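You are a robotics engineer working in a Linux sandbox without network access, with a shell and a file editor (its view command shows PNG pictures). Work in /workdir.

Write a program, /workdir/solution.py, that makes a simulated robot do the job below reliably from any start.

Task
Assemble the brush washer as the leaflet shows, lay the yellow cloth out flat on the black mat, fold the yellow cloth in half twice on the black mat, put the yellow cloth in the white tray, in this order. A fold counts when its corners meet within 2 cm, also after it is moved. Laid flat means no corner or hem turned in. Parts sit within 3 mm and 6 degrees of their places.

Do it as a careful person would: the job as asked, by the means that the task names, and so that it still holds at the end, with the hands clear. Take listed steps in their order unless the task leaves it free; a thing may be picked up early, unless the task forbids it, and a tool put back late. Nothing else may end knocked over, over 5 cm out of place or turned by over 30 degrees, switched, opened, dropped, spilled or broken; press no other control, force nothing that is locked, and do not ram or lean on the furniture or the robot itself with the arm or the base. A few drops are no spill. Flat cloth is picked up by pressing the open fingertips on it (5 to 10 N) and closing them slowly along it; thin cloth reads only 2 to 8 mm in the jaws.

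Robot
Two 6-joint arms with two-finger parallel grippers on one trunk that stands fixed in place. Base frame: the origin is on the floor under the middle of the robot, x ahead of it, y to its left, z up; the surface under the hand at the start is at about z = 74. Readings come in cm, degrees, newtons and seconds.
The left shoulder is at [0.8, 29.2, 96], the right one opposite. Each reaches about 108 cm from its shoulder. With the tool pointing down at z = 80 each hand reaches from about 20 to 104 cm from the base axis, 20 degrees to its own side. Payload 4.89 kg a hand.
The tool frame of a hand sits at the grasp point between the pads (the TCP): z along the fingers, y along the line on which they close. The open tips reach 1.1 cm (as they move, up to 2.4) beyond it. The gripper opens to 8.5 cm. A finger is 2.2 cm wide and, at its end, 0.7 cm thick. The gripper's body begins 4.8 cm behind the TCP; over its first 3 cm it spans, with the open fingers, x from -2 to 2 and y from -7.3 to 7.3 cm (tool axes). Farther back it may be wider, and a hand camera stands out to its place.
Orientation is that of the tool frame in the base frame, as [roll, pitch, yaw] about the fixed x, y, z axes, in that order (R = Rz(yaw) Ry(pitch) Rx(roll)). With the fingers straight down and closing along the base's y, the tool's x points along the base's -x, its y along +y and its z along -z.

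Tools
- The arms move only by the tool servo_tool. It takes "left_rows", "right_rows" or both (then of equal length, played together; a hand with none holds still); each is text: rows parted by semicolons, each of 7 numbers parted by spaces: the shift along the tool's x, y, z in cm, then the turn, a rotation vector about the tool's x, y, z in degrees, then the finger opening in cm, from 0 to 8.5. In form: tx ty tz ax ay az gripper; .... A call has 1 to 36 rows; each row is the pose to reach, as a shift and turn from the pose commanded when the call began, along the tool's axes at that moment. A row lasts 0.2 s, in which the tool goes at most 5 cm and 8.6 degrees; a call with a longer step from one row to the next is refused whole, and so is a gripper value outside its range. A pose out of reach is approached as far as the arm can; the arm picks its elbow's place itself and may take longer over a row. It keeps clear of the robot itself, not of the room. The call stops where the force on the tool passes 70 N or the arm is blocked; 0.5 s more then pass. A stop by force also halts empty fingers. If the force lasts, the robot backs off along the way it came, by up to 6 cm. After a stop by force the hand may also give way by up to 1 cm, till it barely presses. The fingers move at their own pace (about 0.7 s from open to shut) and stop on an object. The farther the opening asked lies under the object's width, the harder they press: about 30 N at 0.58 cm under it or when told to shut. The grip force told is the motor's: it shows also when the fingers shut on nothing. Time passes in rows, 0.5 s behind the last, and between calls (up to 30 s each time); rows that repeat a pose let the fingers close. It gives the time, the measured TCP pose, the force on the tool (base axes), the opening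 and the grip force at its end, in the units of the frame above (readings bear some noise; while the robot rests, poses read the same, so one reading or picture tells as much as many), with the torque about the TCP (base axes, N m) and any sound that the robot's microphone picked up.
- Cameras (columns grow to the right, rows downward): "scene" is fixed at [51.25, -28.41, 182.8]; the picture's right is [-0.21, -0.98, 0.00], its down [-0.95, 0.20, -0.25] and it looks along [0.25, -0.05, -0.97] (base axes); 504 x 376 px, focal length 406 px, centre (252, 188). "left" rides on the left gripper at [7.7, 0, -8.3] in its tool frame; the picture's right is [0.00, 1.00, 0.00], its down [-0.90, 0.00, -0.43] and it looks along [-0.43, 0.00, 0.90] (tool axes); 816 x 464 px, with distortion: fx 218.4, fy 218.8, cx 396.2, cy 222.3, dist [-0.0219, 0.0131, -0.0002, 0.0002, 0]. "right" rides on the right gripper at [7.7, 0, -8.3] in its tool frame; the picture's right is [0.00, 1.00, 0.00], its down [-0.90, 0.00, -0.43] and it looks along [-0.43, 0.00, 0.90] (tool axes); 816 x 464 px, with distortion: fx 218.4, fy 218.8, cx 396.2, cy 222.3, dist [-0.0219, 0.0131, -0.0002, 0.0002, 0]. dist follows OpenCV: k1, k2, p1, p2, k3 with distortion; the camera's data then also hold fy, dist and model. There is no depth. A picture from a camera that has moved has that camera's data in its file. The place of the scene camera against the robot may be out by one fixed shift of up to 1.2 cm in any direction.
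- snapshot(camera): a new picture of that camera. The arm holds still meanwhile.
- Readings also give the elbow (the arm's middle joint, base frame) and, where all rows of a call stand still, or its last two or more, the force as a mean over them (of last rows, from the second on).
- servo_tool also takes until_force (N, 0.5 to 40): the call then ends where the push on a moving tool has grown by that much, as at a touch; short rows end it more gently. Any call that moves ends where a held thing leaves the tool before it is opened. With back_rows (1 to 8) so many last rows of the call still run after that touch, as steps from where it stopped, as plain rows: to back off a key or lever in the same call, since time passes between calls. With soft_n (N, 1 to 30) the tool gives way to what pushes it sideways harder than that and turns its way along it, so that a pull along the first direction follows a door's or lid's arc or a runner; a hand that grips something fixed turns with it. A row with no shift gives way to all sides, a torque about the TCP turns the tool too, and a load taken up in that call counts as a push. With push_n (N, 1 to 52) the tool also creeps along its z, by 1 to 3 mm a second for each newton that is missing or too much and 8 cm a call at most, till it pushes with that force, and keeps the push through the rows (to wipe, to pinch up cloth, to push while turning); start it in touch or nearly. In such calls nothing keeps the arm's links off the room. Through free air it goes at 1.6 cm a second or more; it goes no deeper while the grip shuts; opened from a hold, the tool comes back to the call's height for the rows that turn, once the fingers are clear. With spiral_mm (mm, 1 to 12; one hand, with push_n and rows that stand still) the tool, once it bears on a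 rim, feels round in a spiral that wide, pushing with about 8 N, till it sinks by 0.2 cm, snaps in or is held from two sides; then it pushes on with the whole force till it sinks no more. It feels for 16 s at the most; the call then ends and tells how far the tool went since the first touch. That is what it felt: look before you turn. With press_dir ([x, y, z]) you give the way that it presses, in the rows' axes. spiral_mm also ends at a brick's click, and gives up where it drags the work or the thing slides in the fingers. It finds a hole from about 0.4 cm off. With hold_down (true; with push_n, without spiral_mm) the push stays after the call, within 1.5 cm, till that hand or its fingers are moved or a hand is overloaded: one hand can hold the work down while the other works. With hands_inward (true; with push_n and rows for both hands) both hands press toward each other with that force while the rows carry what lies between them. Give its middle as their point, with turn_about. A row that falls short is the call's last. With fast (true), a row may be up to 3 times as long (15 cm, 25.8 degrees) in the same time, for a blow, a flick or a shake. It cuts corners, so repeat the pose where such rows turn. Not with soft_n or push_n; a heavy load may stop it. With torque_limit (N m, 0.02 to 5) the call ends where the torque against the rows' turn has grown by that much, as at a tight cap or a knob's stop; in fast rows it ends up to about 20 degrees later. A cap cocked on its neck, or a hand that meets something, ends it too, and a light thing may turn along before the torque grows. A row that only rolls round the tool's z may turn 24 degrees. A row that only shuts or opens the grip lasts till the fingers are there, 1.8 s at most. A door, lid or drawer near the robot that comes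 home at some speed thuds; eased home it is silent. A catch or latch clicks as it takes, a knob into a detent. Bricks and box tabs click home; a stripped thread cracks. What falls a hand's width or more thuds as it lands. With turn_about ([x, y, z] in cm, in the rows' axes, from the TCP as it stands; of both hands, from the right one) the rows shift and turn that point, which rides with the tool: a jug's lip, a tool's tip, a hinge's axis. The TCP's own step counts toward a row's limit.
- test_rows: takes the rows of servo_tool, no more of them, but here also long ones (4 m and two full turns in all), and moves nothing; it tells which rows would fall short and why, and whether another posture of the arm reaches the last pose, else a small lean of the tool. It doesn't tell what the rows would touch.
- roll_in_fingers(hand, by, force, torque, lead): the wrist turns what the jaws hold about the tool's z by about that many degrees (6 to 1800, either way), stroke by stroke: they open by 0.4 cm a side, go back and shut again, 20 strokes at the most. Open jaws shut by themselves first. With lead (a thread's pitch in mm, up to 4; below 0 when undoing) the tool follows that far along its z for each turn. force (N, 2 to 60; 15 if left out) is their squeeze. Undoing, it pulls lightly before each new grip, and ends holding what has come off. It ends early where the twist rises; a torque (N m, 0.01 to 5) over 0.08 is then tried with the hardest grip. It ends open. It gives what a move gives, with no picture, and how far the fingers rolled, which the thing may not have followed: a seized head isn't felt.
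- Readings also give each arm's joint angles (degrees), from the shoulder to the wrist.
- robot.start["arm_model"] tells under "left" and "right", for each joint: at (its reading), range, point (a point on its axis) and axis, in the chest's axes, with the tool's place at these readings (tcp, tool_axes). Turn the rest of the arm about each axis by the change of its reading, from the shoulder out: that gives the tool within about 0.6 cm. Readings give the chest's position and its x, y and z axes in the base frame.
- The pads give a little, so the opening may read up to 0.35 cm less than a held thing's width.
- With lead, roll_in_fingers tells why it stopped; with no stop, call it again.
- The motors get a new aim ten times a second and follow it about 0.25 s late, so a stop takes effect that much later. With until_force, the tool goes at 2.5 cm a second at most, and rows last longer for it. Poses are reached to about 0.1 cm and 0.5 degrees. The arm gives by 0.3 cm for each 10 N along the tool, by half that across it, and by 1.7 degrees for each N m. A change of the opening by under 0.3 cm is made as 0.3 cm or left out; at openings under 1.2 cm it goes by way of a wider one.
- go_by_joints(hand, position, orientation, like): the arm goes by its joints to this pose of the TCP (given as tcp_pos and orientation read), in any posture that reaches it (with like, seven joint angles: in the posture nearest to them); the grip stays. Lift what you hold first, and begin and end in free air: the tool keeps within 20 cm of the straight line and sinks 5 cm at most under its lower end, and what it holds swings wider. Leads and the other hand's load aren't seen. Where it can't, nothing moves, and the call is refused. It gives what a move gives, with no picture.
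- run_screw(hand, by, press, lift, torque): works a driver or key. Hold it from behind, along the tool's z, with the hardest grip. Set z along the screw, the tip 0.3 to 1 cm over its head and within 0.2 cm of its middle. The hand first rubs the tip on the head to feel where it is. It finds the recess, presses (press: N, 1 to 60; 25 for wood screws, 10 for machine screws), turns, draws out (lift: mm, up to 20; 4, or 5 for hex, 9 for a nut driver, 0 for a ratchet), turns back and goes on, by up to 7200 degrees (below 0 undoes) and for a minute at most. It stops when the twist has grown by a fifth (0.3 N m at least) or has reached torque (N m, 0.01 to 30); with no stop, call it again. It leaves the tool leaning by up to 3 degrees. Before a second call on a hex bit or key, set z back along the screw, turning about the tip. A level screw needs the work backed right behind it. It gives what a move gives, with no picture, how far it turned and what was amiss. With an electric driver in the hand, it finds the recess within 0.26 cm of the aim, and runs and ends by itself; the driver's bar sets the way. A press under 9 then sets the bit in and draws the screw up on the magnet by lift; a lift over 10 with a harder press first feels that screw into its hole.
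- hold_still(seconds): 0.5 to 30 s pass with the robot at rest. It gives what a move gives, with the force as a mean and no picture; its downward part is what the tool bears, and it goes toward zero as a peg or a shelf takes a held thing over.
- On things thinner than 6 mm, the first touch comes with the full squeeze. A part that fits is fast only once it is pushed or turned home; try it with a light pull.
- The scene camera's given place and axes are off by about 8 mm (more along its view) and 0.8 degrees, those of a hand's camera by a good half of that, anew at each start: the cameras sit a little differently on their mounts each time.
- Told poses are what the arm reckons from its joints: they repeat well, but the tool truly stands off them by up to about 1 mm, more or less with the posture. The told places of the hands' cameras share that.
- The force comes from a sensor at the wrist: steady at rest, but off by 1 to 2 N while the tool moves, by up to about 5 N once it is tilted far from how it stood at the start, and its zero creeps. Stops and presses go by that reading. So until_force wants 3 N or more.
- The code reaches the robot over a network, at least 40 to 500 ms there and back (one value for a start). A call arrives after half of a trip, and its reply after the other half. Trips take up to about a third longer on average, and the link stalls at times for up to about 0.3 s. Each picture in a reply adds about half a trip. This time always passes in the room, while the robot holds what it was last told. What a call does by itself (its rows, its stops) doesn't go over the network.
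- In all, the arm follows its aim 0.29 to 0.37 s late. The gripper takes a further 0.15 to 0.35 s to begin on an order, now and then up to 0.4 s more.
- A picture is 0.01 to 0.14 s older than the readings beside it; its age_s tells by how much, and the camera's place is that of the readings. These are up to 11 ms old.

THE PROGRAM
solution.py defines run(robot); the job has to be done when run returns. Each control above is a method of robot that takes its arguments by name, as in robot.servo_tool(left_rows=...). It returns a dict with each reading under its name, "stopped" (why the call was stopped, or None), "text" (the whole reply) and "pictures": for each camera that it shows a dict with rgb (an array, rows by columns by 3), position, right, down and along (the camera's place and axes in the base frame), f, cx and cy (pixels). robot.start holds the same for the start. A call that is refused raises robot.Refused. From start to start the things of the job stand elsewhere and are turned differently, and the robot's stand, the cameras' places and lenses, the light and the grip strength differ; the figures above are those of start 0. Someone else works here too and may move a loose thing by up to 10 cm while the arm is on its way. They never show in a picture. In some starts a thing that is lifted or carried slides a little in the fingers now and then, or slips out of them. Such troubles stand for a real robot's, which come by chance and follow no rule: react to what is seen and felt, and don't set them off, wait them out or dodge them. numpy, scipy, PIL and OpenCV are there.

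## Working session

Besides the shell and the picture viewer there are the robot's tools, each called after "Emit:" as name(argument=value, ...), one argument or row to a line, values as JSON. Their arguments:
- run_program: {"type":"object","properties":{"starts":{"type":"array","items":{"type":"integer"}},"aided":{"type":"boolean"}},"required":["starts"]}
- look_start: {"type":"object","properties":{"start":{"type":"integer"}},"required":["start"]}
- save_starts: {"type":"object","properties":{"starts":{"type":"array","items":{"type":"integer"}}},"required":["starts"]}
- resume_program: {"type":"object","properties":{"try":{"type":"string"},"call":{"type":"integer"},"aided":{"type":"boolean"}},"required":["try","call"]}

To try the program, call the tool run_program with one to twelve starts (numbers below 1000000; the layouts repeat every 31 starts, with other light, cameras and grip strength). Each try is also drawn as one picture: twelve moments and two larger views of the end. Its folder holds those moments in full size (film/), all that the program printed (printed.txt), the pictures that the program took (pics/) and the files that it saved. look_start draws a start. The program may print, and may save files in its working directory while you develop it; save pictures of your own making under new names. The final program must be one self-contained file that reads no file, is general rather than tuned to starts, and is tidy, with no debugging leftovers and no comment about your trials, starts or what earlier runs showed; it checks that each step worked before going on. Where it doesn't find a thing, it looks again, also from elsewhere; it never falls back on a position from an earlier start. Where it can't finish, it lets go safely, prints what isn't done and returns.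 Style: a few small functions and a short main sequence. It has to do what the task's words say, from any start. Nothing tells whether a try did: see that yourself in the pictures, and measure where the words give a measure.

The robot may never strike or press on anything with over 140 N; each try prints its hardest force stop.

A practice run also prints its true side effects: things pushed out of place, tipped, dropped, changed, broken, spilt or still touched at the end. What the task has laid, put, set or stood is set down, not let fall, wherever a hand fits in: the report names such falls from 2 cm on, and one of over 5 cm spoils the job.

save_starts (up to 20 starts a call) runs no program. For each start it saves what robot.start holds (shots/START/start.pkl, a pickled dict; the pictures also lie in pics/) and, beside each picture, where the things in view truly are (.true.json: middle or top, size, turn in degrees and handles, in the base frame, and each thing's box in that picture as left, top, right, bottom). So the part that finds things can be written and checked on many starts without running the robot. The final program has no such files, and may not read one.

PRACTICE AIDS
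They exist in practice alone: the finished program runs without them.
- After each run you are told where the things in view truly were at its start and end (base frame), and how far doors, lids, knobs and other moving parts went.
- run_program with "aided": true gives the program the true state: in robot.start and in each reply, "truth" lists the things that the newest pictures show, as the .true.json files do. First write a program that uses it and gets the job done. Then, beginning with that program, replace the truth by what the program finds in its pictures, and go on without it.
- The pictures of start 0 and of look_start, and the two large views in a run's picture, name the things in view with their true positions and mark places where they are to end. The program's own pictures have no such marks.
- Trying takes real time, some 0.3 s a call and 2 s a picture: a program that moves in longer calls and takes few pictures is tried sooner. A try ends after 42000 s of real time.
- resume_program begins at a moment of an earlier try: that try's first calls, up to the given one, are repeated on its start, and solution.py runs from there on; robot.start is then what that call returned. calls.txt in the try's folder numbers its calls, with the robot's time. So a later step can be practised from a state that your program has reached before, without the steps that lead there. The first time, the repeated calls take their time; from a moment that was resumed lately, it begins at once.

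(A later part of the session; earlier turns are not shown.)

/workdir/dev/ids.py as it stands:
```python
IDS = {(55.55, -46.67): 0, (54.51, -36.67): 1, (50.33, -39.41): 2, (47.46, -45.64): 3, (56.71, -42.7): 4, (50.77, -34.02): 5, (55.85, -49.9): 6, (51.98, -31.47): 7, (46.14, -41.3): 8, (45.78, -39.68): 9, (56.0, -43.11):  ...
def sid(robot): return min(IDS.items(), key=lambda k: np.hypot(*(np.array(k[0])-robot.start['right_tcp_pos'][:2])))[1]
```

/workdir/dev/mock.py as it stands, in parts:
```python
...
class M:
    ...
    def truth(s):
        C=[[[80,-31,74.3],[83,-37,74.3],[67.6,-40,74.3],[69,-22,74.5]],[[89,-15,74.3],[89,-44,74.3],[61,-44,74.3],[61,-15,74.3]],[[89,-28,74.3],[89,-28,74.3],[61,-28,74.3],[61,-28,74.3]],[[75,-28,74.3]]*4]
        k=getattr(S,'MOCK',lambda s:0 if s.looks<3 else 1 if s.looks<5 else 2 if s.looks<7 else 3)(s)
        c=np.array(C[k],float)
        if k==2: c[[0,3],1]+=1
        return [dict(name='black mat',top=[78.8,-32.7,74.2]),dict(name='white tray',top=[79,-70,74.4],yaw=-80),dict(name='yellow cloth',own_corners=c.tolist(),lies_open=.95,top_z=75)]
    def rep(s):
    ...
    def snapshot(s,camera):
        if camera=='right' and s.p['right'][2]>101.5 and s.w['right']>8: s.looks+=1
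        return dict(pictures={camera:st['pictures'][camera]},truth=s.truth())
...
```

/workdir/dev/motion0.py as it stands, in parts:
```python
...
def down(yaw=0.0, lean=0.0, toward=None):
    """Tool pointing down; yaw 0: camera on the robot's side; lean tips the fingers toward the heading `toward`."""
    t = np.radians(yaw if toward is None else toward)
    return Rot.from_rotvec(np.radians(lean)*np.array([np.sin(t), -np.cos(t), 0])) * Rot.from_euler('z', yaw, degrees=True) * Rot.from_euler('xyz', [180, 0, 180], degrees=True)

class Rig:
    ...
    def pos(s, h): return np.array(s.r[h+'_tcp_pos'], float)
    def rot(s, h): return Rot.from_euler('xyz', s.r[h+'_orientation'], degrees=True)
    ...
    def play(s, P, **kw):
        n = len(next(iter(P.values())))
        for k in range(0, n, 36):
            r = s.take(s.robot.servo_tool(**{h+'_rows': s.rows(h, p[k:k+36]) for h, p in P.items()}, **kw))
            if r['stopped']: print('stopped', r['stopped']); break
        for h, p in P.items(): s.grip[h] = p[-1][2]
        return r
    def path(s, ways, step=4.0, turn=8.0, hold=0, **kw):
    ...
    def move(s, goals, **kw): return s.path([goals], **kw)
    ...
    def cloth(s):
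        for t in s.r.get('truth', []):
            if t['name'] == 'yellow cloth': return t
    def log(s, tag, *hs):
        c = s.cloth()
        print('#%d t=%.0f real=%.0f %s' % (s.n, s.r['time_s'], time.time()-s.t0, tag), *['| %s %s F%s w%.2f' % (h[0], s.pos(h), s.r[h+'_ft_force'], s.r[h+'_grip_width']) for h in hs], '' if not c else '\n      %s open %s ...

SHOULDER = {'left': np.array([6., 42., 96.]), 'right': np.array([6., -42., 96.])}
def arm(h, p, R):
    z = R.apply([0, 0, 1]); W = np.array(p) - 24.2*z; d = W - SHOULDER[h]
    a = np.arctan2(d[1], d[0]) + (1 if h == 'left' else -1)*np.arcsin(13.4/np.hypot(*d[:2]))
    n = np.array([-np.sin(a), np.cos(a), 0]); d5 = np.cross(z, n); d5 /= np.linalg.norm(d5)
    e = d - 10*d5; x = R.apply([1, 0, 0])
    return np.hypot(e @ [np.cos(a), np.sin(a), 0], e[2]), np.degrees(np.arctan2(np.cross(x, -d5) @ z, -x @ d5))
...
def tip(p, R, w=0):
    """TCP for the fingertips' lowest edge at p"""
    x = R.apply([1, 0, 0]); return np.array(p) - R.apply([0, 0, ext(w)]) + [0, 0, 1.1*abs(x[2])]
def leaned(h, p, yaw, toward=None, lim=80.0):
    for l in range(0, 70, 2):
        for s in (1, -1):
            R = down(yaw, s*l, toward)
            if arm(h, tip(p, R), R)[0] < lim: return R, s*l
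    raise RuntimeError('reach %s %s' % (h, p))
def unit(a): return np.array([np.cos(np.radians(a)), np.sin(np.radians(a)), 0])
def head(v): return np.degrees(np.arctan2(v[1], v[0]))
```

View /workdir/start0/pics/000_scene.png

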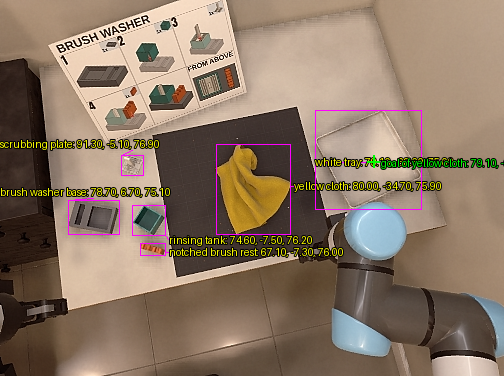

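```bash
cd /workdir; cat > dev/exp4.py <<'EOF'

import builtins
_f = open('log.txt', 'w')
def print(*a): builtins.print(*a, file=_f, flush=True)
L, Rr = 'left', 'right'; B = (L, Rr); Z = 74.2; UP = np.array([0, 0, 1.]); D0 = 3.2
def corners(g): return np.array(g.cloth()['own_corners'])
def flat(p): return np.array([p[0], p[1], Z])
def wrap(a): return (a+180) % 360 - 180
def tp(g, h): return g.pos(h) + g.rot(h).apply([0, 0, 2.37])
def snap(g, h, tag):
    pic = g.snap(h); cv2.imwrite('%02d_%s_%s.jpg' % (g.k, tag, h[0]), pic['rgb'][:, :, ::-1]); d = {k: v for k, v in pic.items() if k != 'rgb'}; d['cloth'] = g.cloth(); d['tip'] = tp(g, h)
    pickle.dump(d, open('%02d_%s_%s.pkl' % (g.k, tag, h[0]), 'wb')); g.k += 1
def held(g, tag, hs):
    C = corners(g)
    for h in hs:
        t = g.rot(h).inv().apply(C - tp(g, h)); o = np.argsort(np.linalg.norm(t, axis=1))
        print('  ', tag, h[0], 'w%.2f' % g.r[h+'_grip_width'], 'z%.2f' % tp(g, h)[2], *['c%d%s' % (i, t[i].round(1)) for i in o if np.linalg.norm(t[i]) < 6])
def pose(h, p, cam, toward, lean=0, w=0):
    """fingertips at p, camera toward heading cam, fingers tipped toward `toward` by at least lean"""
    for l in np.arange(lean, 60, 1.):
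        R = down(cam-180, l, toward)
        if arm(h, tip(p, R), R)[0] < 80: return (tip(p, R, w), R, w)
    raise RuntimeError('reach %s %s' % (h, p))
def pinch1(g, T, tag, margin=0.9, force=7):
    """T: hand -> (edge point, inward heading, depth, camera heading)"""
    P = {}; w = max(t[2] for t in T.values()) + margin
    for h, (c, hin, D, cam) in T.items():
        p = flat(c) + unit(hin)*(D-w/2)
        R, l = leaned(h, p + unit(hin)*w/2, cam-180, lim=80.5)
        P[h] = (p, R, unit(hin)); print('  pinch', h, p, round(cam), l)
    g.path([{h: (tip(p, R)-R.apply([0, 0, 7]), R, w) for h, (p, R, u) in P.items()}, {h: (tip(p+UP*0.9, R, w), R, w) for h, (p, R, u) in P.items()}])
    g.play({h: [(g.pos(h), g.rot(h), w)]*2 for h in T}, push_n=force)
    for k in range(3):
        w = min(g.r[h+'_grip_width'] for h in T)
        ws = list(np.arange(w-0.45, 1.15, -0.45)) + [0, 0, 0]
        r = g.play({h: [(g.pos(h) + P[h][2]*(w-max(x, 0.4))/2, g.rot(h), x) for x in ws] for h in T}, push_n=force)
        if not r['stopped']: break
    for k in range(3):
        if not g.move({h: (g.pos(h)+g.rot(h).apply([0, 0, tp(g, h)[2]-Z-2.0]), None, 0) for h in T}, step=1.5)['stopped']: break
    held(g, 'up', T)
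    for h in T: snap(g, h, tag+'_up')
def pinch(g, plan, tag, hands=B, margin=0.9):
    T = plan(); todo = list(hands)
    for k in range(3):
        pinch1(g, {h: T[h] for h in todo}, tag, margin)
        todo = [h for h in hands if g.r[h+'_grip_width'] < 0.09]
        if not todo: return T
        print('MISS', todo); g.move({h: (None, None, 4) for h in todo}); N = plan(); T.update({h: N[h] for h in todo})
def release(g, out, tag, w=4.5):
    """out: hand -> heading away from the cloth"""
    held(g, 'laid', out); C0 = corners(g); t0 = {h: tp(g, h) for h in out}
    for h in out: snap(g, h, tag+'_laid')
    g.play({h: [(g.pos(h)+unit(a)*(x-0.3)/2, g.rot(h), x) for x in np.arange(1.3, w+0.1, 0.8)] for h, a in out.items()})
    g.move({h: (g.pos(h)+g.rot(h).apply([0,0,-7])+unit(a)*0.5, None) for h, a in out.items()}, step=2)
    C = corners(g)
    for h, a in out.items():
        snap(g, h, tag+'_after')
        print('   released', h[0], *['c%d out %.1f side %.1f z %.1f' % (i, (C[i]-t0[h])@unit(a), (C[i]-t0[h])@unit(a+90), C[i][2]-Z) for i in range(4) if np.linalg.norm(C0[i]-t0[h]) < 6])
def look(g, c, tag):
    g.move({h: (g.pos(h)+UP*max(0, 90-g.pos(h)[2])+unit(head(SHOULDER[h]-g.pos(h)))*3, None) for h in B})
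    g.move({L: ([58,8,100], down(-90)), Rr: ([c[0]+7,c[1],102], down(0,-8), 8.5)}, hold=1, step=5); snap(g, Rr, tag+'_look'); g.log('LOOK '+tag)
def pair(p, axis, span, z, twist, v=0):
    """left tip at p, right tip at span along heading axis; cameras outward, turned by twist toward heading axis+90"""
    p = flat(p)+UP*z; tl, tr = twist if isinstance(twist, tuple) else (twist, twist)
    return {L: pose(L, p, axis+180-tl, axis if abs(wrap(axis)) > 30 else -45, v), Rr: pose(Rr, p+unit(axis)*span, axis+tr, axis+180, v)}
def turn(p0, a0, p1, a1, span, z0, z1, t0, t1, v=0):
    return [pair(np.array(p0)*(1-s)+np.array(p1)*s, a0+(a1-a0)*s, span, z0+(z1-z0)*s, t0+(t1-t0)*s, v) for s in (0.25, 0.5, 0.75, 1)]
def stretch(g, axis, most):
    span = np.linalg.norm(tp(g, L)-tp(g, Rr))
    g.move({Rr: (g.pos(Rr)+unit(axis)*(most-span), None, 0)}, step=0.4, until_force=3)
    span = np.linalg.norm(tp(g, L)-tp(g, Rr)) - 0.5; g.log('stretch span %.1f' % span); held(g, 'hang', B); return span
def diag(cl, cr, side):
    """diagonal grips at two corners; side +1: the cloth lies toward heading axis+90"""
    ax = head(cr-cl); return {L: (cl, ax+45*side, D0, ax+180-45*side), Rr: (cr, ax+180-45*side, D0, ax+45*side)}
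def near_pair(g):
    C = corners(g); i = np.argsort(C[:, 0])[:2]; return sorted(i, key=lambda k: -C[k, 1])
def left_pair(g):
    C = corners(g); i = np.argsort(-C[:, 1])[:2]; return sorted(i, key=lambda k: C[k, 0])
def spread(g, mat, plan, side, tag):
    if not pinch(g, plan, tag): return False
    yl = mat[1]+21-4.5; xn = mat[0]-20+1.5; a = 2.2
    span = min(np.linalg.norm(tp(g, L)-tp(g, Rr)), 23); ax = head(tp(g, Rr)-tp(g, L)); p = tp(g, L)[:2]
    if side > 0: g.move(pair([68, yl], -90, span, 31, 0), step=3)
    else: g.path([pair(p, ax, span, 22, -40)] + turn(p, ax, [66, yl], -90, span, 22, 31, -40, 0), step=3)
    span = stretch(g, -90, 31); at = lambda x, z, t: pair([x, yl], -90, span, z, t)
    g.path([at(xn-10, 31, 0), at(xn-10, 8, 0), at(xn+10, 4, -30), at(xn+28-a-3, 2.5, -45), at(xn+28-a, 0.5, -45)], step=2.5)
    release(g, {L: 45, Rr: -45}, tag); return True
def land(g, T, Q, d, r, v, tag, rel=0.6):
    """Q: hand -> tip target; the hands come in along heading d"""
    ax = head(Q[Rr]-Q[L]); span = np.linalg.norm((Q[Rr]-Q[L])[:2]); at = lambda s, z: pair(Q[L]-unit(d)*r*s, ax, span, z*r+rel, T, v)
    g.path([at(0.55, 0.68), at(0.25, 0.42)], step=1.5)
    for h in B: snap(g, h, tag+'_near')
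    g.path([at(0.05, 0.15), at(0, 0)], step=1.0)
def zfold(g, mat, hd, start, span, length, v, tag, targets):
    """the cloth hangs; lay its lower half moving toward hd with the hem ending at start (left hand's line), then fold back"""
    d = unit(hd); ax = -90 if hd == 0 else 0; sg = 1 if hd == 0 else -1; l = length-2.2; r = length/2-2.2
    at = lambda s, z, t: pair(flat(start)+d*s, ax, span, z, t*sg, v)
    if hd == 0: ways = [at(-10, 31, 0), at(-10, 9, 0), at(10, 6, 0), at(l-2.5, 6, 0), at(length/2+r*0.4, r*0.8, 20)]
    else: ways = [at(-7, l+2, 20), at(-5, l-3, 20), at(7, l-5, 20), at(length/2+3.5, r+0.5, 20)]
    g.path(ways+[at(length/2-r*0.1, r*0.85, 30)], step=2.5); g.log('mid '+tag)
    for h in B: snap(g, h, tag+'_mid')
    out = {L: ax+180+45*sg, Rr: ax-45*sg}; Q = targets(corners(g)); Q = {h: flat(Q[h])-unit(out[h])*D0*0.95 for h in B}
    land(g, 45*sg, Q, hd+180, r, v, tag); release(g, out, tag)
def face(g, C, xe, pitch, splay, tag):
    """C: hand -> tip target over the table's edge"""
    Rs = {h: Rot.from_euler('z', -s*splay, degrees=True)*down(-90*s, pitch, 0) for h, s in ((L, 1), (Rr, -1))}
    at = lambda h, b, z, w: (np.array([xe-0.4-1.1*np.sin(np.radians(splay)), C[h], Z+0.1+z]) - Rs[h].apply([0, 0, 2.37+b]), Rs[h], w)
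    g.path([{h: (np.array([52, C[h]+3*s, 92]), down(-90*s, 20, 0), 7) for h, s in ((L, 1), (Rr, -1))}, {h: at(h, 7, 3, 7) for h in B}, {h: at(h, 5, 0, 7) for h in B}], hold=1)
    for h in B: snap(g, h, tag+'_pre')
    g.move({h: at(h, 0, 0, 7) for h in B}, step=1.5, hold=1); g.log('at edge', L, Rr)
    for h in B: snap(g, h, tag+'_in')
    g.play({h: [(g.pos(h), g.rot(h), w) for w in (6, 5, 4, 3, 2, 1.3, 0, 0, 0)] for h in B})
    held(g, 'up', B)
    for h in B: snap(g, h, tag+'_up')
    return min(g.r[h+'_grip_width'] for h in B) > 0.09
def cloth_part(g, mat, tray, k):
    var = 'AAAABBBCCCCC'[k]; xe = mat[0]-20-1.8; yL = mat[1]+21
    print('VARIANT', var, k)
    c = np.array(mat)+[-4,3,0]
    def step(ok, tag):
        if not ok: print('GAVE UP'); g.move({h: (None, None, 5) for h in B})
        look(g, c, tag); return ok
    look(g, mat, 'heap')
    def heap():
        C = corners(g); hin = head(C[3]-C[2])-90; e = unit(hin+90)
        return {L: (C[3]-e*2.0, hin, 3.2, hin+90), Rr: (C[2]+e*1.3, hin, 3.2, hin-90)}
    if not step(spread(g, mat, heap, 1, 'r1'), 'r1'): return
    for n in range(3):
        i, j = left_pair(g)
        step(spread(g, mat, lambda: diag(corners(g)[i], corners(g)[j], -1), -1, 'r2'), 'r2')
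        C = corners(g); e = np.linalg.norm(C-np.roll(C, 1, 0), axis=1); print('EDGES', e)
        if g.cloth()['lies_open'] >= 0.97 and e.min() > 27.3: break
    if g.cloth()['lies_open'] < 0.9: return
    i, j = near_pair(g) if var == 'B' else left_pair(g); rest = [n for n in range(4) if n not in (i, j)]
    i2 = [n for n in rest if (n-i) % 2][0]; j2 = [n for n in rest if n != i2][0]; C = corners(g); n1 = np.linalg.norm(C[i]-C[i2])/2+np.linalg.norm(C[j]-C[j2])/2; n2 = np.linalg.norm(C[i]-C[j])
    if not pinch(g, lambda: diag(corners(g)[i], corners(g)[j], 1 if var == 'B' else -1), 'f1'): return step(False, 'f1')
    span = np.linalg.norm(tp(g, L)-tp(g, Rr))
    if var == 'B':
        start = [xe+4, yL-4.5]; g.move(pair([66, start[1]], -90, span, 31, 0), step=3)
        zfold(g, mat, 0, start, span, n1, 0, 'f1', lambda C: {L: C[i2], Rr: C[j2]})
    else:
        start = [xe+(2.2-3 if var == 'A' else 5), yL-8]; g.path([pair(tp(g, L), 0, span, 16, -30), pair([start[0], start[1]+2], 0, span, 30, -20)], step=3)
        zfold(g, mat, -90, start, span, n1, 0, 'f1', lambda C: {L: C[i2], Rr: C[j2]})
    look(g, c, 'f1'); C = corners(g); print('FOLD1 err', C[i]-C[i2], C[j]-C[j2])
    if max(np.linalg.norm(C[i]-C[i2]), np.linalg.norm(C[j]-C[j2])) > 4: return
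    P0, P1 = (C[i]+C[i2])/2, (C[j]+C[j2])/2; ax = head(P1-P0); u = unit(ax); e = unit(ax+90 if var == 'B' else ax-90); wid = n1/2-0.2
    if var == 'A':
        xs = xe-(C[i][0]+C[i2][0])/2; y = min(C[i][1], C[i2][1])-1.6; print('overhang', xs, C[i][2]-Z, C[i2][2]-Z)
        if not face(g, {L: y, Rr: P0[1]-wid+1.8}, xe, [75, 85][k % 2], 10, 'f2'): return step(False, 'f2')
        span = np.linalg.norm(tp(g, L)-tp(g, Rr)); a = 2.6; r = n2/2-a; tilt = [0, -15][k//2]
        def at(p, z, pitch, ax=-90):
            o = {}
            for h, s, q in ((L, 1, flat(p)), (Rr, -1, flat(p)+unit(ax)*span)):
                for v in range(8, 50):
                    R = Rot.from_rotvec(np.radians(pitch)*unit(ax))*down(ax+90-90*s, v, ax+90-90*s); t = tip(q+UP*z, R)
                    if arm(h, t, R)[0] < 80: break
                o[h] = (t, R, 0)
            return o
        y = tp(g, L)[1]; line = P1[0]-n2/2
        g.path([at([xe+0.5, y], 4, 55), at([line-r*0.55, y], r*0.7, 35), at([line+r*0.1, y], r*0.85, 10)], step=2); g.log('mid f2')
        for h in B: snap(g, h, 'f2_mid')
        C = corners(g); Q = np.array([(C[j][0]+C[j2][0])/2-a, min(C[j][1], C[j2][1])-1.6, Z])
        g.path([at(Q-u*r*s, z*r+0.8, tilt, ax-90) for s, z in ((0.55, 0.68), (0.25, 0.42), (0.05, 0.15), (0, 0))], step=1.5)
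        release(g, {L: ax, Rr: ax}, 'f2'); side = ax
    else:
        def plan():
            C = corners(g); q = [C[i], C[i2]]; hin = head(u+e); depth = [p@unit(hin) for p in q]; p = (q[0]+q[1])/2; p = p+unit(hin)*(max(depth)-p@unit(hin)); plan.extra = max(depth)-min(depth)
            T = diag(P0, P0+e*wid, -1 if var == 'B' else 1); T[L] = (p,)+T[L][1:]; return T
        if not pinch(g, plan, 'f2', [Rr]): return step(False, 'f2')
        g.move({Rr: pose(Rr, flat(tp(g, Rr))+UP*1.5, head(e)+(-45 if var == 'B' else 45), head(-e), 25)})
        if not pinch(g, plan, 'f2', [L], 0.9+min(plan.extra, 2)): return step(False, 'f2')
        span = np.linalg.norm(tp(g, L)-tp(g, Rr)); print('span2', round(span, 1))
        def targets(C):
            p = (C[j]+C[j2])/2; return {L: p, Rr: p+e*(span+4.3)}
        if var == 'B':
            start = [xe+5, yL-8]; g.path([pair(tp(g, L), 0, span, 16, -30, 13), pair([start[0], start[1]+2], 0, span, 30, -20, 13)], step=3); e = unit(0)
            snap(g, L, 'f2_hang'); zfold(g, mat, -90, start, span, n2, 13, 'f2', targets); side = 90
        else:
            start = [xe+4, yL-8]; g.path([pair(tp(g, L), -90, span, 16, 30, 13), pair([66, start[1]], -90, span, 31, 0, 13)], step=3); e = unit(-90)
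            snap(g, L, 'f2_hang'); zfold(g, mat, 0, start, span, n2, 13, 'f2', targets); side = 180
    look(g, c, 'f2'); C = corners(g); print('FOLD2 spread %.1f' % np.linalg.norm(C[:, None]-C, axis=2).max(), (C-C.mean(0)).round(1).tolist())
    nose = k % 2; half = n2/2-0.3; cen = flat(C.mean(0))-unit(side)*half/2+e*wid/2
    hin = side if not nose else head(unit(side)-e); reach = half/2 if not nose else half/2*1.38; Dt = 3.5 if not nose else 4.0
    cam = min((hin+90, hin-90), key=lambda a: abs(wrap(a-160))); print('TRAY nose', nose)
    if not pinch(g, lambda: {Rr: (cen-unit(hin)*reach, hin, Dt, cam)}, 'tray', [Rr], 1.8): return step(False, 'tray')
    ty = (tray['yaw']+45) % 90 - 45; t = flat(tray['top'])+UP*0.2
    h2 = min([ty+a+45*nose for a in (0, 90, 180, 270)] if nose else (ty, ty+180), key=lambda a: abs(wrap(cam+a-hin-(135 if nose else 90)))); cam2 = cam+wrap(h2-hin); u = unit(h2)
    at = lambda s, z: {Rr: pose(Rr, t+u*s+UP*z, cam2, cam2+180, 16)}; n = 2*reach-Dt; s1 = Dt-reach
    g.path([{Rr: (g.pos(Rr)+unit(hin)*5+UP*(n+1), None, 0)}, at(s1+n+6, n+5)], step=3, hold=1); g.log('over tray'); snap(g, Rr, 'tray_over')
    g.path([at(s1+n+4, n-2), at(s1+6, 5), at(s1+1, 2), at(s1, 0.7)], step=1.5)
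    release(g, {Rr: h2+180}, 'tray'); look(g, t+[-6,8,0], 'tray')
    C = corners(g); print('FINAL spread %.1f' % np.linalg.norm(C[:, None]-C, axis=2).max(), (C-C.mean(0)).round(1).tolist())

def run(robot):
    g = Rig(robot); g.k = 0; k = STARTS.index(sid(robot)); tr = {t['name']+('T' if 'top' in t else ''): t for t in g.r['truth']}
    mat = tr['black matT']['top']
    g.move({L: ([58,15,104], down(-60), 8.5), Rr: ([mat[0], mat[1]-15, 104], down(0))}, step=5); g.snap(Rr)
    tr.update({t['name']+('T' if 'top' in t else ''): t for t in g.r['truth']})
    try: cloth_part(g, mat, tr['white trayT'], k)
    except Exception:
        import traceback; print('CRASH', traceback.format_exc()[-400:])
STARTS=[2,4,13,21,9,17,27,3,18,5,6,11]
def MOCK(s): return 0 if s.looks < 3 else 1 if s.looks < 5 else 2 if s.looks < 6 else 3
EOF
cat dev/motion0.py dev/ids.py dev/exp4.py > solution.py
cat > /tmp/edit.py <<'EOF'
import re
s=open('/workdir/dev/mock.py').read()
old=s[s.index("        C=[[["):s.index("        return [dict(name='black mat'")]
new='''        k=getattr(S,'MOCK',lambda s:0)(s); var='AAAABBBCCCCC'[S.STARTS.index(int(sys.argv[1]))]
        n=54 if var=='A' else 60
        C=[[[80,-31,74.3],[83,-37,74.3],[67.6,-40,74.3],[69,-22,74.5]],[[89,-14,74.3],[89,-43,74.3],[60.5,-43,74.3],[60.5,-14,74.3]],
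           [[61,-14,74.3],[61,-43,74.3],[61,-43,74.3],[61,-14,74.3]] if var=='B' else [[n+29,-20,74.3],[n+29,-20,74.3],[n,-20,74.3],[n,-20,74.3]],[[83 if var=='A' else 62,-20,74.3]]*4]
        if k==1 and s.w['left']==0 and s.looks==4 and s.t>getattr(s,'tl',0)+14: k=2
        c=np.array(C[k],float)
'''
s=s.replace(old,new).replace("lies_open=.95","lies_open=.99").replace("s.looks+=1","s.looks+=1; s.tl=s.t")
open('/workdir/dev/mock.py','w').write(s)
EOF
python /tmp/edit.py; sed -i "s/def MOCK(s).*/def MOCK(s): return 0 if s.looks < 3 else 1 if s.looks < 5 else 2 if s.looks < 6 else 3/" dev/exp4.py; for s in 2 13 9 17 3 18; do echo == $s; python dev/mock.py $s; grep -A6 CRASH /tmp/mock/log.txt; grep -c LOOK /tmp/mock/log.txt; done
```

```text
== 2
!! left {'stretch'} [ 82.5 -20.5  77.6] t 123
!! left {'stretch'} [ 83.  -17.5  83.9] t 125
time 157.39999999999995
6
== 13
!! left {'stretch'} [ 82.9 -19.9  77.4] t 123
!! left {'stretch'} [ 84.7 -14.8  82.1] t 125
time 157.59999999999994
6
== 9
time 139.39999999999998
CRASH rkdir/solution.py", line 144, in pair
    return {L: pose(L, p, axis+180-tl, axis if abs(wrap(axis)) > 30 else -45, v), Rr: pose(Rr, p+unit(axis)*span, axis+tr, axis+180, v)}
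               ~~~~^^^^^^^^^^^^^^^^^^^^^^^^^^^^^^^^^^^^^^^^^^^^^^^^^^^^^^^^^^^^^
  File "/workdir/solution.py", line 102, in pose
    raise RuntimeError('reach %s %s' % (h, p))
RuntimeError: reach left [ 63.15 -51.91  83.16]

4
== 17
time 139.39999999999998
CRASH rkdir/solution.py", line 144, in pair
    return {L: pose(L, p, axis+180-tl, axis if abs(wrap(axis)) > 30 else -45, v), Rr: pose(Rr, p+unit(axis)*span, axis+tr, axis+180, v)}
               ~~~~^^^^^^^^^^^^^^^^^^^^^^^^^^^^^^^^^^^^^^^^^^^^^^^^^^^^^^^^^^^^^
  File "/workdir/solution.py", line 102, in pose
    raise RuntimeError('reach %s %s' % (h, p))
RuntimeError: reach left [ 63.15 -51.91  83.16]

4
== 3
time 85.79999999999998
CRASH e(L, p, axis+180-tl, axis if abs(wrap(axis)) > 30 else -45, v), Rr: pose(Rr, p+unit(axis)*span, axis+tr, axis+180, v)}
                                                                                      ~~~~^^^^^^^^^^^^^^^^^^^^^^^^^^^^^^^^^^^^^^^^^^^^^
  File "/workdir/solution.py", line 102, in pose
    raise RuntimeError('reach %s %s' % (h, p))
RuntimeError: reach right [ 86.26 -17.7  104.2 ]

3
== 18
time 85.79999999999998
CRASH e(L, p, axis+180-tl, axis if abs(wrap(axis)) > 30 else -45, v), Rr: pose(Rr, p+unit(axis)*span, axis+tr, axis+180, v)}
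                                                                                      ~~~~^^^^^^^^^^^^^^^^^^^^^^^^^^^^^^^^^^^^^^^^^^^^^
  File "/workdir/solution.py", line 102, in pose
    raise RuntimeError('reach %s %s' % (h, p))
RuntimeError: reach right [ 86.26 -17.7  104.2 ]

3
```

```bash
cd /workdir; python - <<'EOF'
s=open('dev/exp4.py').read()
s=s.replace("for l in np.arange(lean, 60, 1.):","for l in sorted(np.arange(lean-30, 60, 1.), key=lambda l: abs(l-lean-0.1)):")
s=s.replace("tilt = [0, -15][k//2]","tilt = [3, -5][k//2]")
s=s.replace("start = [xe+(2.2-3 if var == 'A' else 5), yL-8]","start = [xe+(2.2-3 if var == 'A' else 5), yL-6.5]")
open('dev/exp4.py','w').write(s)
s=open('dev/mock.py').read()
s=s.replace("        c=np.array(C[k],float)\n","        if k==2 and s.w['left']==0 and s.looks==5 and s.t>getattr(s,'tl',0)+28 and var!='A': k=3\n        c=np.array(C[k],float)\n")
open('dev/mock.py','w').write(s)
EOF
cat dev/motion0.py dev/ids.py dev/exp4.py > solution.py;  for s in 2 13 9 17 3 18; do echo == $s; python dev/mock.py $s; grep -A6 CRASH /tmp/mock/log.txt | tail -3; grep -c LOOK /tmp/mock/log.txt; done; grep -E "pinch|span" /tmp/mock/log.txt | cut -c1-100
```

```text
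== 2
!! left {'stretch'} [ 82.4 -20.7  77.6] t 123
!! left {'stretch'} [ 82.5 -18.1  84.1] t 125
time 157.19999999999993
6
== 13
!! left {'stretch'} [ 82.7 -20.3  77.6] t 123
!! left {'stretch'} [ 83.7 -16.5  83.5] t 125
time 157.19999999999993
6
== 9
time 139.39999999999998
    raise RuntimeError('reach %s %s' % (h, p))
RuntimeError: reach left [ 63.15 -51.91  83.16]

4
== 17
time 139.39999999999998
    raise RuntimeError('reach %s %s' % (h, p))
RuntimeError: reach left [ 63.15 -51.91  83.16]

4
== 3
time 176.19999999999987
6
== 18
time 177.59999999999988
6
  pinch left [ 69.99 -24.08  74.2 ] 86 8
  pinch right [ 68.85 -38.79  74.2 ] -94 0
#14 t=26 real=0 stretch span 30.5 
  pinch left [ 61.31 -14.81  74.2 ] 225 0
  pinch right [ 88.19 -14.81  74.2 ] -45 0
#32 t=62 real=0 stretch span 30.5 
  pinch left [ 61.31 -14.81  74.2 ] 225 0
  pinch right [ 88.19 -14.81  74.2 ] -45 0
  pinch right [ 60.81 -33.49  74.2 ] -45 0
  pinch left [ 60.81 -20.81  74.2 ] 45 0
span2 10.1
  pinch right [ 75.1  -27.15  74.2 ] 90 0
```

```bash
cd /workdir; python - <<'EOF'
s=open('dev/exp4.py').read()
a=s.index("        span = np.linalg.norm(tp(g, L)-tp(g, Rr)); a = 2.6"); b=s.index("    else:\n        def plan():\n            C = corners(g); q =")
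s=s[:a]+'''        span = np.linalg.norm(tp(g, L)-tp(g, Rr)); a = 2.6; r = n2/2-a; tilt = [10, 40][k//2]; x0 = xe+4; y = yL-8
        def at(p, z, pitch, ax=-90):
            o = {}
            for h, s, q in ((L, 1, flat(p)), (Rr, -1, flat(p)+unit(ax)*span)):
                R = Rot.from_rotvec(np.radians(pitch)*unit(ax))*down(ax+90-90*s, 8, ax+90-90*s); o[h] = (tip(q+UP*z, R), R, 0)
            return o
        g.path([at([xe+0.5, tp(g, L)[1]], 5, 55), at([xe+6, y], 20, 25), at([xe+3, y], 31, 10)], step=3); snap(g, L, 'f2_hang'); held(g, 'hang', B)
        g.path([at([x0-10, y], 31, 10), at([x0-10, y], 9, 10), at([x0+10, y], 6, 5), at([x0+n2-a-2.5, y], 6, 22), at([x0+n2/2+r*0.4, y], r*0.8, 15), at([x0+n2/2-r*0.1, y], r*0.85, 10)], step=2.5); g.log('mid f2')
        for h in B: snap(g, h, 'f2_mid')
        C = corners(g); Q = np.array([(C[j][0]+C[j2][0])/2+a, min(C[j][1], C[j2][1])-1.6, Z])
        g.path([at(Q+unit(0)*r*s, z*r+0.9, tilt) for s, z in ((0.55, 0.68), (0.25, 0.42))], step=1.5)
        for h in B: snap(g, h, 'f2_near')
        g.path([at(Q+unit(0)*r*s, z*r+0.9, tilt) for s, z in ((0.05, 0.15), (0, 0))], step=1.0)
        release(g, {L: 180, Rr: 180}, 'f2', 4.5 if tilt < 20 else 2.2); side = 180; e = unit(-90)
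'''+s[b:]
open('dev/exp4.py','w').write(s)
s=open('dev/mock.py').read()
s=s.replace("+28 and var!='A'","+19").replace("83 if var=='A' else 62","62")
open('dev/mock.py','w').write(s)
EOF
cat dev/motion0.py dev/ids.py dev/exp4.py > solution.py;  for s in 2 13 9 17 3 18; do echo == $s; python dev/mock.py $s; grep -A6 CRASH /tmp/mock/log.txt | tail -3; grep -c LOOK /tmp/mock/log.txt; done
```

```text
== 2
time 165.79999999999993
6
== 13
time 165.79999999999993
6
== 9
time 178.19999999999993
6
== 17
time 177.79999999999993
6
== 3
time 176.19999999999987
6
== 18
time 177.59999999999988
6
```

Emit:
run_program(
  starts=[2,4,13,21,9,17,27,3,18,5,6,11],
  aided=true,
)

```text
start 2: the program ran to its end; ended at 47 s after 28 calls; force stops 0; side effects: none; picture: runs/009_start2/film.png
truly, at the start (base frame, cm): brush washer base middle [77.4, -1.0, 75.1], turned 80.0 degrees; rinsing tank middle [97.3, 5.1, 76.2], turned -111.0 degrees; scrubbing plate middle [90.2, -3.6, 76.9], turned -139.0 degrees; notched brush rest middle [63.1, 2.0, 76.0], turned 159.0 degrees; yellow cloth middle [76.8, -36.0, 76.1], its own corners [[78.8, -34.5, 74.3], [85.7, -38.9, 74.3], [68.5, -42.4, 74.3], [68.2, -25.2, 74.4]], 28% lying open; black mat top [78.8, -32.7, 74.2], turned -90.0 degrees; white tray top [81.1, -69.1, 74.4], turned -96.0 degrees
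truly, at the end (base frame, cm): brush washer base middle [77.4, -1.0, 75.1], turned 80.0 degrees; rinsing tank middle [97.3, 5.1, 76.2], turned -111.0 degrees; scrubbing plate middle [90.2, -3.6, 76.9], turned -139.0 degrees; notched brush rest middle [63.1, 2.0, 76.0], turned 159.0 degrees; yellow cloth middle [77.4, -35.9, 76.1], its own corners [[78.9, -34.6, 74.3], [85.8, -38.8, 74.3], [68.7, -43.7, 74.3], [75.9, -25.0, 74.4]], 28% lying open; black mat top [78.8, -32.7, 74.2], turned -90.0 degrees; white tray top [81.1, -69.1, 74.4], turned -96.0 degrees; brush washer leaflet middle [113.3, -17.4, 87.3], turned -87.0 degrees

start 4: the program ran to its end; ended at 177 s after 95 calls; force stops 0; side effects: none; picture: runs/009_start4/film.png
truly, at the start (base frame, cm): brush washer base middle [95.9, -5.4, 75.1], turned 36.0 degrees; rinsing tank middle [74.0, -1.4, 76.2], turned 67.0 degrees; scrubbing plate middle [89.9, 7.4, 76.9], turned -108.0 degrees; notched brush rest middle [61.6, 4.5, 76.0], turned 134.0 degrees; yellow cloth middle [77.4, -35.5, 75.9], its own corners [[77.7, -32.4, 74.3], [82.9, -37.8, 74.3], [68.5, -41.6, 74.3], [68.2, -24.4, 74.4]], 31% lying open; black mat top [78.8, -32.7, 74.2], turned -90.0 degrees; white tray top [81.1, -68.4, 74.4], turned -83.0 degrees; sepia wash bottle cap middle [76.2, 82.3, 82.2], turned -89.0 degrees; grey paint bottle cap middle [74.1, 85.5, 84.5], turned -84.0 degrees; sepia wash bottle middle [76.2, 82.3, 79.4], turned -89.0 degrees; thin dark resin sliver middle [65.3, 86.7, 76.1], turned -60.0 degrees; grey paint bottle middle [74.1, 85.5, 80.5], turned -84.0 degrees; green paintbrush middle [58.5, 89.8, 76.3], turned -62.0 degrees; black paint bottle cap middle [71.5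, 91.9, 82.3], turned 94.0 degrees; black paint bottle middle [71.5, 91.9, 79.4], turned 94.0 degrees; yellow flat paintbrush middle [76.7, 87.1, 76.5], turned 156.0 degrees
truly, at the end (base frame, cm): brush washer base middle [95.9, -5.4, 75.1], turned 36.0 degrees; rinsing tank middle [74.0, -1.4, 76.2], turned 67.0 degrees; scrubbing plate middle [89.9, 7.4, 76.9], turned -108.0 degrees; notched brush rest middle [61.6, 4.5, 76.0], turned 134.0 degrees; yellow cloth middle [72.5, -22.9, 74.5], its own corners [[87.5, -18.5, 74.8], [87.0, -19.0, 75.8], [59.5, -14.7, 75.4], [58.8, -14.3, 74.3]], 50% lying open; black mat top [78.8, -32.7, 74.2], turned -90.0 degrees; white tray top [81.1, -68.4, 74.4], turned -83.0 degrees; brush washer leaflet middle [114.6, -11.4, 87.3], turned -88.0 degrees

start 13: the program ran to its end; ended at 225 s after 126 calls; force stops 0; side effects: none; picture: runs/009_start13/film.png
truly, at the start (base frame, cm): brush washer base middle [71.6, 2.9, 75.1], turned 167.0 degrees; rinsing tank middle [95.8, 2.1, 76.2], turned -77.0 degrees; scrubbing plate middle [79.7, -6.2, 76.9], turned -69.0 degrees; notched brush rest middle [83.2, 1.7, 76.0], turned -48.0 degrees; yellow cloth middle [77.7, -30.5, 75.8], its own corners [[77.1, -28.9, 74.3], [84.1, -30.0, 74.3], [72.6, -41.5, 74.3], [65.3, -22.8, 74.3]], 33% lying open; black mat top [78.8, -32.7, 74.2], turned -90.0 degrees; white tray top [73.1, -67.8, 74.4], turned -82.0 degrees; white tray middle [73.1, -67.8, 75.0], turned -82.0 degrees
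truly, at the end (base frame, cm): brush washer base middle [71.6, 2.9, 75.1], turned 167.0 degrees; rinsing tank middle [95.8, 2.1, 76.2], turned -77.0 degrees; scrubbing plate middle [79.7, -6.2, 76.9], turned -69.0 degrees; notched brush rest middle [83.2, 1.7, 76.0], turned -48.0 degrees; yellow cloth middle [69.7, -26.3, 74.4], its own corners [[55.5, -19.1, 74.4], [84.1, -19.3, 74.4], [82.6, -19.7, 75.9], [56.9, -19.8, 74.5]], 50% lying open; black mat top [78.8, -32.7, 74.2], turned -90.0 degrees; white tray top [73.1, -67.8, 74.4], turned -82.0 degrees; brush washer leaflet middle [114.0, -18.1, 87.3], turned -86.0 degrees

start 21: the program ran to its end; ended at 84 s after 45 calls; force stops 0; side effects: wiping cloth is still touched; picture: runs/009_start21/film.png
truly, at the start (base frame, cm): brush washer base middle [81.4, -2.9, 75.1], turned -48.0 degrees; rinsing tank middle [76.4, 10.6, 76.2], turned -136.0 degrees; scrubbing plate middle [96.4, 3.6, 76.9], turned 142.0 degrees; notched brush rest middle [67.8, 6.1, 76.0], turned 63.0 degrees; yellow cloth middle [80.6, -29.9, 75.9], its own corners [[80.0, -26.3, 74.3], [86.4, -29.6, 74.3], [75.0, -39.9, 74.3], [67.1, -23.5, 74.3]], 33% lying open; black mat top [78.8, -32.7, 74.2], turned -90.0 degrees; white tray top [79.6, -68.9, 74.4], turned -76.0 degrees; white tray middle [79.6, -68.9, 75.0], turned -76.0 degrees
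truly, at the end (base frame, cm): brush washer base middle [81.4, -2.9, 75.1], turned -48.0 degrees; rinsing tank middle [76.4, 10.6, 76.2], turned -136.0 degrees; scrubbing plate middle [96.4, 3.6, 76.9], turned 142.0 degrees; notched brush rest middle [67.8, 6.1, 76.0], turned 63.0 degrees; yellow cloth middle [74.2, -23.2, 86.0], its own corners [[59.9, -21.3, 95.9], [63.0, -32.3, 74.8], [83.7, -27.3, 74.3], [82.0, -18.7, 96.7]], 33% lying open; black mat top [78.8, -32.7, 74.2], turned -90.0 degrees; white tray top [79.6, -68.9, 74.4], turned -76.0 degrees; brush washer leaflet middle [113.4, -12.4, 87.3], turned -85.0 degrees

start 9: the program ran to its end; ended at 260 s after 157 calls; force stops 0; side effects: none; picture: runs/009_start9/film.png
truly, at the start (base frame, cm): brush washer base middle [77.4, -3.8, 75.1], turned -89.0 degrees; rinsing tank middle [91.3, 5.7, 76.2], turned -158.0 degrees; scrubbing plate middle [72.9, 11.0, 76.9], turned 62.0 degrees; notched brush rest middle [65.9, -4.3, 76.0], turned 7.0 degrees; yellow cloth middle [75.1, -29.2, 75.9], its own corners [[77.0, -26.8, 74.3], [80.6, -33.0, 74.3], [64.6, -32.3, 74.3], [66.7, -17.4, 74.5]], 26% lying open; black mat top [78.8, -32.7, 74.2], turned -90.0 degrees; white tray top [78.7, -66.9, 74.4], turned -91.0 degrees
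truly, at the end (base frame, cm): brush washer base middle [77.4, -3.8, 75.1], turned -89.0 degrees; rinsing tank middle [91.3, 5.7, 76.2], turned -158.0 degrees; scrubbing plate middle [72.9, 11.0, 76.9], turned 62.0 degrees; notched brush rest middle [65.9, -4.3, 76.0], turned 7.0 degrees; yellow cloth middle [82.6, -67.5, 75.8], its own corners [[82.4, -60.4, 74.5], [92.9, -71.9, 74.7], [90.2, -63.9, 76.6], [88.4, -61.8, 74.5]], 28% lying open; black mat top [78.8, -32.7, 74.2], turned -90.0 degrees; white tray top [78.7, -66.9, 74.4], turned -91.0 degrees; white tray middle [78.7, -66.9, 75.0], turned -91.0 degrees

start 17: the program ran to its end; ended at 281 s after 145 calls; force stops 0; side effects: none; picture: runs/009_start17/film.png
truly, at the start (base frame, cm): brush washer base middle [77.7, -3.8, 75.1], turned -87.0 degrees; rinsing tank middle [89.8, -2.6, 76.2], turned -85.0 degrees; scrubbing plate middle [72.8, 8.2, 76.9], turned 179.0 degrees; notched brush rest middle [91.9, 11.5, 76.0], turned -137.0 degrees; yellow cloth middle [83.2, -34.5, 75.8], its own corners [[83.7, -32.1, 74.3], [88.2, -37.1, 74.3], [75.8, -43.5, 74.3], [73.1, -24.1, 74.3]], 29% lying open; black mat top [78.8, -32.7, 74.2], turned -90.0 degrees; white tray top [70.8, -70.3, 74.4], turned -83.0 degrees; white tray middle [70.8, -70.3, 75.0], turned -83.0 degrees
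truly, at the end (base frame, cm): brush washer base middle [77.7, -3.8, 75.1], turned -87.0 degrees; rinsing tank middle [89.8, -2.6, 76.2], turned -85.0 degrees; scrubbing plate middle [72.8, 8.2, 76.9], turned 179.0 degrees; notched brush rest middle [91.9, 11.5, 76.0], turned -137.0 degrees; yellow cloth middle [73.9, -69.6, 75.6], its own corners [[73.4, -59.3, 77.6], [80.7, -65.4, 75.2], [82.9, -67.2, 76.8], [81.7, -65.6, 78.3]], 31% lying open; black mat top [78.8, -32.7, 74.2], turned -90.0 degrees; white tray top [70.8, -70.3, 74.4], turned -83.0 degrees; white tray middle [70.8, -70.3, 75.0], turned -83.0 degrees

start 27: the program ran to its end; ended at 224 s after 115 calls; force stops 0; side effects: none; picture: runs/009_start27/film.png
truly, at the start (base frame, cm): brush washer base middle [76.8, -4.4, 75.1], turned -87.0 degrees; rinsing tank middle [86.1, 11.3, 76.2], turned 82.0 degrees; scrubbing plate middle [68.0, -4.2, 76.9], turned -58.0 degrees; notched brush rest middle [87.5, -2.8, 76.0], turned -26.0 degrees; yellow cloth middle [76.8, -29.0, 75.7], its own corners [[79.0, -26.6, 74.5], [82.0, -33.7, 74.3], [65.8, -34.6, 74.5], [70.4, -15.7, 74.3]], 33% lying open; black mat top [78.8, -32.7, 74.2], turned -90.0 degrees; white tray top [82.9, -68.5, 74.4], turned -87.0 degrees
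truly, at the end (base frame, cm): brush washer base middle [76.8, -4.4, 75.1], turned -87.0 degrees; rinsing tank middle [86.1, 11.3, 76.2], turned 82.0 degrees; scrubbing plate middle [68.0, -4.2, 76.9], turned -58.0 degrees; notched brush rest middle [87.5, -2.8, 76.0], turned -26.0 degrees; yellow cloth middle [84.5, -71.0, 75.3], its own corners [[91.3, -66.1, 75.7], [92.3, -65.9, 76.4], [89.4, -64.4, 74.5], [92.1, -69.1, 74.7]], 25% lying open; black mat top [78.8, -32.7, 74.2], turned -90.0 degrees; white tray top [82.9, -68.5, 74.4], turned -87.0 degrees; white tray middle [82.9, -68.5, 75.0], turned -87.0 degrees

start 3: the program ran to its end; ended at 59 s after 33 calls; force stops 0; side effects: wiping cloth is still touched; picture: runs/009_start3/film.png
truly, at the start (base frame, cm): brush washer base middle [79.3, -4.2, 75.1], turned 172.0 degrees; rinsing tank middle [77.7, 6.8, 76.2], turned 46.0 degrees; scrubbing plate middle [96.3, -2.1, 76.9], turned -111.0 degrees; notched brush rest middle [63.7, -6.1, 76.0], turned 18.0 degrees; yellow cloth middle [75.8, -39.8, 75.8], its own corners [[77.2, -36.4, 74.3], [82.3, -41.8, 74.3], [69.0, -48.9, 74.3], [64.2, -30.6, 74.3]], 29% lying open; black mat top [78.8, -32.7, 74.2], turned -90.0 degrees; white tray top [77.0, -70.5, 74.4], turned -90.0 degrees
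truly, at the end (base frame, cm): brush washer base middle [79.3, -4.2, 75.1], turned 172.0 degrees; rinsing tank middle [77.7, 6.8, 76.2], turned 46.0 degrees; scrubbing plate middle [96.3, -2.1, 76.9], turned -111.0 degrees; notched brush rest middle [63.7, -6.1, 76.0], turned 18.0 degrees; yellow cloth middle [75.5, -24.0, 86.0], its own corners [[61.6, -21.2, 97.2], [65.8, -33.5, 75.2], [86.6, -26.7, 74.3], [82.3, -20.6, 97.1]], 32% lying open; black mat top [78.8, -32.7, 74.2], turned -90.0 degrees; white tray top [77.0, -70.5, 74.4], turned -90.0 degrees; brush washer leaflet middle [113.8, -8.1, 87.3], turned -86.0 degrees

start 18: the program ran to its end; ended at 209 s after 127 calls; force stops 0; side effects: none; picture: runs/009_start18/film.png
truly, at the start (base frame, cm): brush washer base middle [86.1, 6.9, 75.1], turned -153.0 degrees; rinsing tank middle [71.7, -4.5, 76.2], turned -163.0 degrees; scrubbing plate middle [87.7, -6.8, 76.9], turned -150.0 degrees; notched brush rest middle [81.2, -3.9, 76.0], turned 16.0 degrees; yellow cloth middle [75.2, -36.1, 76.0], its own corners [[77.8, -33.7, 74.3], [81.9, -40.2, 74.3], [66.1, -41.5, 74.3], [67.8, -24.1, 74.4]], 26% lying open; black mat top [78.8, -32.7, 74.2], turned -90.0 degrees; white tray top [81.7, -67.8, 74.4], turned -87.0 degrees
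truly, at the end (base frame, cm): brush washer base middle [86.1, 6.9, 75.1], turned -153.0 degrees; rinsing tank middle [71.7, -4.5, 76.2], turned -163.0 degrees; scrubbing plate middle [88.3, -6.0, 76.9], turned -146.0 degrees; notched brush rest middle [81.2, -3.9, 76.0], turned 16.0 degrees; yellow cloth middle [79.5, -68.4, 74.8], its own corners [[71.0, -63.7, 74.5], [71.7, -63.3, 74.5], [71.5, -62.8, 76.5], [72.2, -64.4, 74.8]], 26% lying open; black mat top [78.8, -32.7, 74.2], turned -90.0 degrees; white tray top [81.7, -67.8, 74.4], turned -87.0 degrees; white tray middle [81.7, -67.8, 75.0], turned -87.0 degrees

start 5: the program ran to its end; ended at 209 s after 120 calls; force stops 0; side effects: pressed on the robot itself with the arm or base; picture: runs/009_start5/film.png
truly, at the start (base frame, cm): brush washer base middle [75.8, 0.3, 75.1], turned -98.0 degrees; rinsing tank middle [90.1, -5.8, 76.2], turned 172.0 degrees; scrubbing plate middle [86.3, 2.5, 76.9], turned 32.0 degrees; notched brush rest middle [67.0, -9.0, 76.0], turned 32.0 degrees; yellow cloth middle [79.9, -30.8, 76.1], its own corners [[78.8, -29.0, 74.4], [85.9, -30.5, 74.3], [75.7, -41.0, 74.3], [66.5, -25.4, 74.3]], 32% lying open; black mat top [78.8, -32.7, 74.2], turned -90.0 degrees; white tray top [70.3, -69.5, 74.4], turned -90.0 degrees
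truly, at the end (base frame, cm): brush washer base middle [75.8, 0.3, 75.1], turned -98.0 degrees; rinsing tank middle [91.5, -2.9, 76.2], turned -178.0 degrees; scrubbing plate middle [86.3, 2.5, 76.9], turned 32.0 degrees; notched brush rest middle [67.0, -9.0, 76.0], turned 32.0 degrees; yellow cloth middle [78.4, -29.0, 74.6], its own corners [[63.9, -16.8, 74.3], [66.1, -38.2, 74.5], [83.7, -42.0, 76.1], [84.5, -16.5, 74.9]], 69% lying open; black mat top [78.8, -32.7, 74.2], turned -90.0 degrees; white tray top [70.3, -69.5, 74.4], turned -90.0 degrees; brush washer leaflet middle [113.3, -9.9, 87.3], turned -84.0 degrees

start 6: the program ran to its end; ended at 201 s after 115 calls; force stops 0; side effects: none; picture: runs/009_start6/film.png
truly, at the start (base frame, cm): brush washer base middle [78.7, 4.7, 75.1], turned 57.0 degrees; rinsing tank middle [72.9, -10.4, 76.3], turned -130.0 degrees; scrubbing plate middle [65.7, 0.1, 76.9], turned -42.0 degrees; notched brush rest middle [94.6, -1.1, 76.0], turned 25.0 degrees; yellow cloth middle [75.8, -28.9, 76.0], its own corners [[78.2, -25.5, 74.3], [81.0, -32.3, 74.3], [66.4, -36.9, 74.3], [67.7, -15.9, 74.5]], 36% lying open; black mat top [78.8, -32.7, 74.2], turned -90.0 degrees; white tray top [78.5, -69.9, 74.4], turned -84.0 degrees; white tray middle [78.5, -69.9, 75.0], turned -84.0 degrees
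truly, at the end (base frame, cm): brush washer base middle [78.7, 4.7, 75.1], turned 57.0 degrees; rinsing tank middle [72.9, -10.4, 76.3], turned -130.0 degrees; scrubbing plate middle [65.7, 0.1, 76.9], turned -42.0 degrees; notched brush rest middle [94.6, -1.1, 76.0], turned 25.0 degrees; yellow cloth middle [74.2, -71.4, 75.9], its own corners [[77.5, -65.7, 74.5], [71.2, -65.3, 75.4], [63.7, -70.5, 74.2], [63.1, -73.0, 74.1]], 27% lying open; black mat top [78.8, -32.7, 74.2], turned -90.0 degrees; white tray top [78.5, -69.9, 74.4], turned -84.0 degrees; white tray middle [78.5, -69.9, 75.0], turned -84.0 degrees

start 11: the program ran to its end; ended at 183 s after 108 calls; force stops 0; side effects: none; picture: runs/009_start11/film.png
truly, at the start (base frame, cm): brush washer base middle [71.7, 1.0, 75.1], turned -94.0 degrees; rinsing tank middle [91.3, 8.8, 76.2], turned 119.0 degrees; scrubbing plate middle [80.8, 10.0, 76.9], turned 174.0 degrees; notched brush rest middle [80.1, -5.9, 76.0], turned -148.0 degrees; yellow cloth middle [77.8, -28.5, 76.3], its own corners [[80.4, -24.8, 74.5], [82.6, -31.8, 74.3], [67.5, -32.2, 74.3], [71.9, -15.2, 74.3]], 32% lying open; black mat top [78.8, -32.7, 74.2], turned -90.0 degrees; white tray top [84.1, -69.5, 74.4], turned -81.0 degrees
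truly, at the end (base frame, cm): brush washer base middle [71.7, 1.0, 75.1], turned -94.0 degrees; rinsing tank middle [91.3, 8.8, 76.2], turned 119.0 degrees; scrubbing plate middle [80.8, 10.0, 76.9], turned 174.0 degrees; notched brush rest middle [80.1, -5.9, 76.0], turned -148.0 degrees; yellow cloth middle [76.0, -28.0, 74.6], its own corners [[60.5, -17.3, 74.3], [62.5, -38.8, 75.0], [84.6, -41.4, 74.5], [81.6, -18.6, 74.4]], 77% lying open; black mat top [78.8, -32.7, 74.2], turned -90.0 degrees; white tray top [84.1, -69.5, 74.4], turned -81.0 degrees; brush washer leaflet middle [113.2, -11.8, 87.3], turned -90.0 degrees
```

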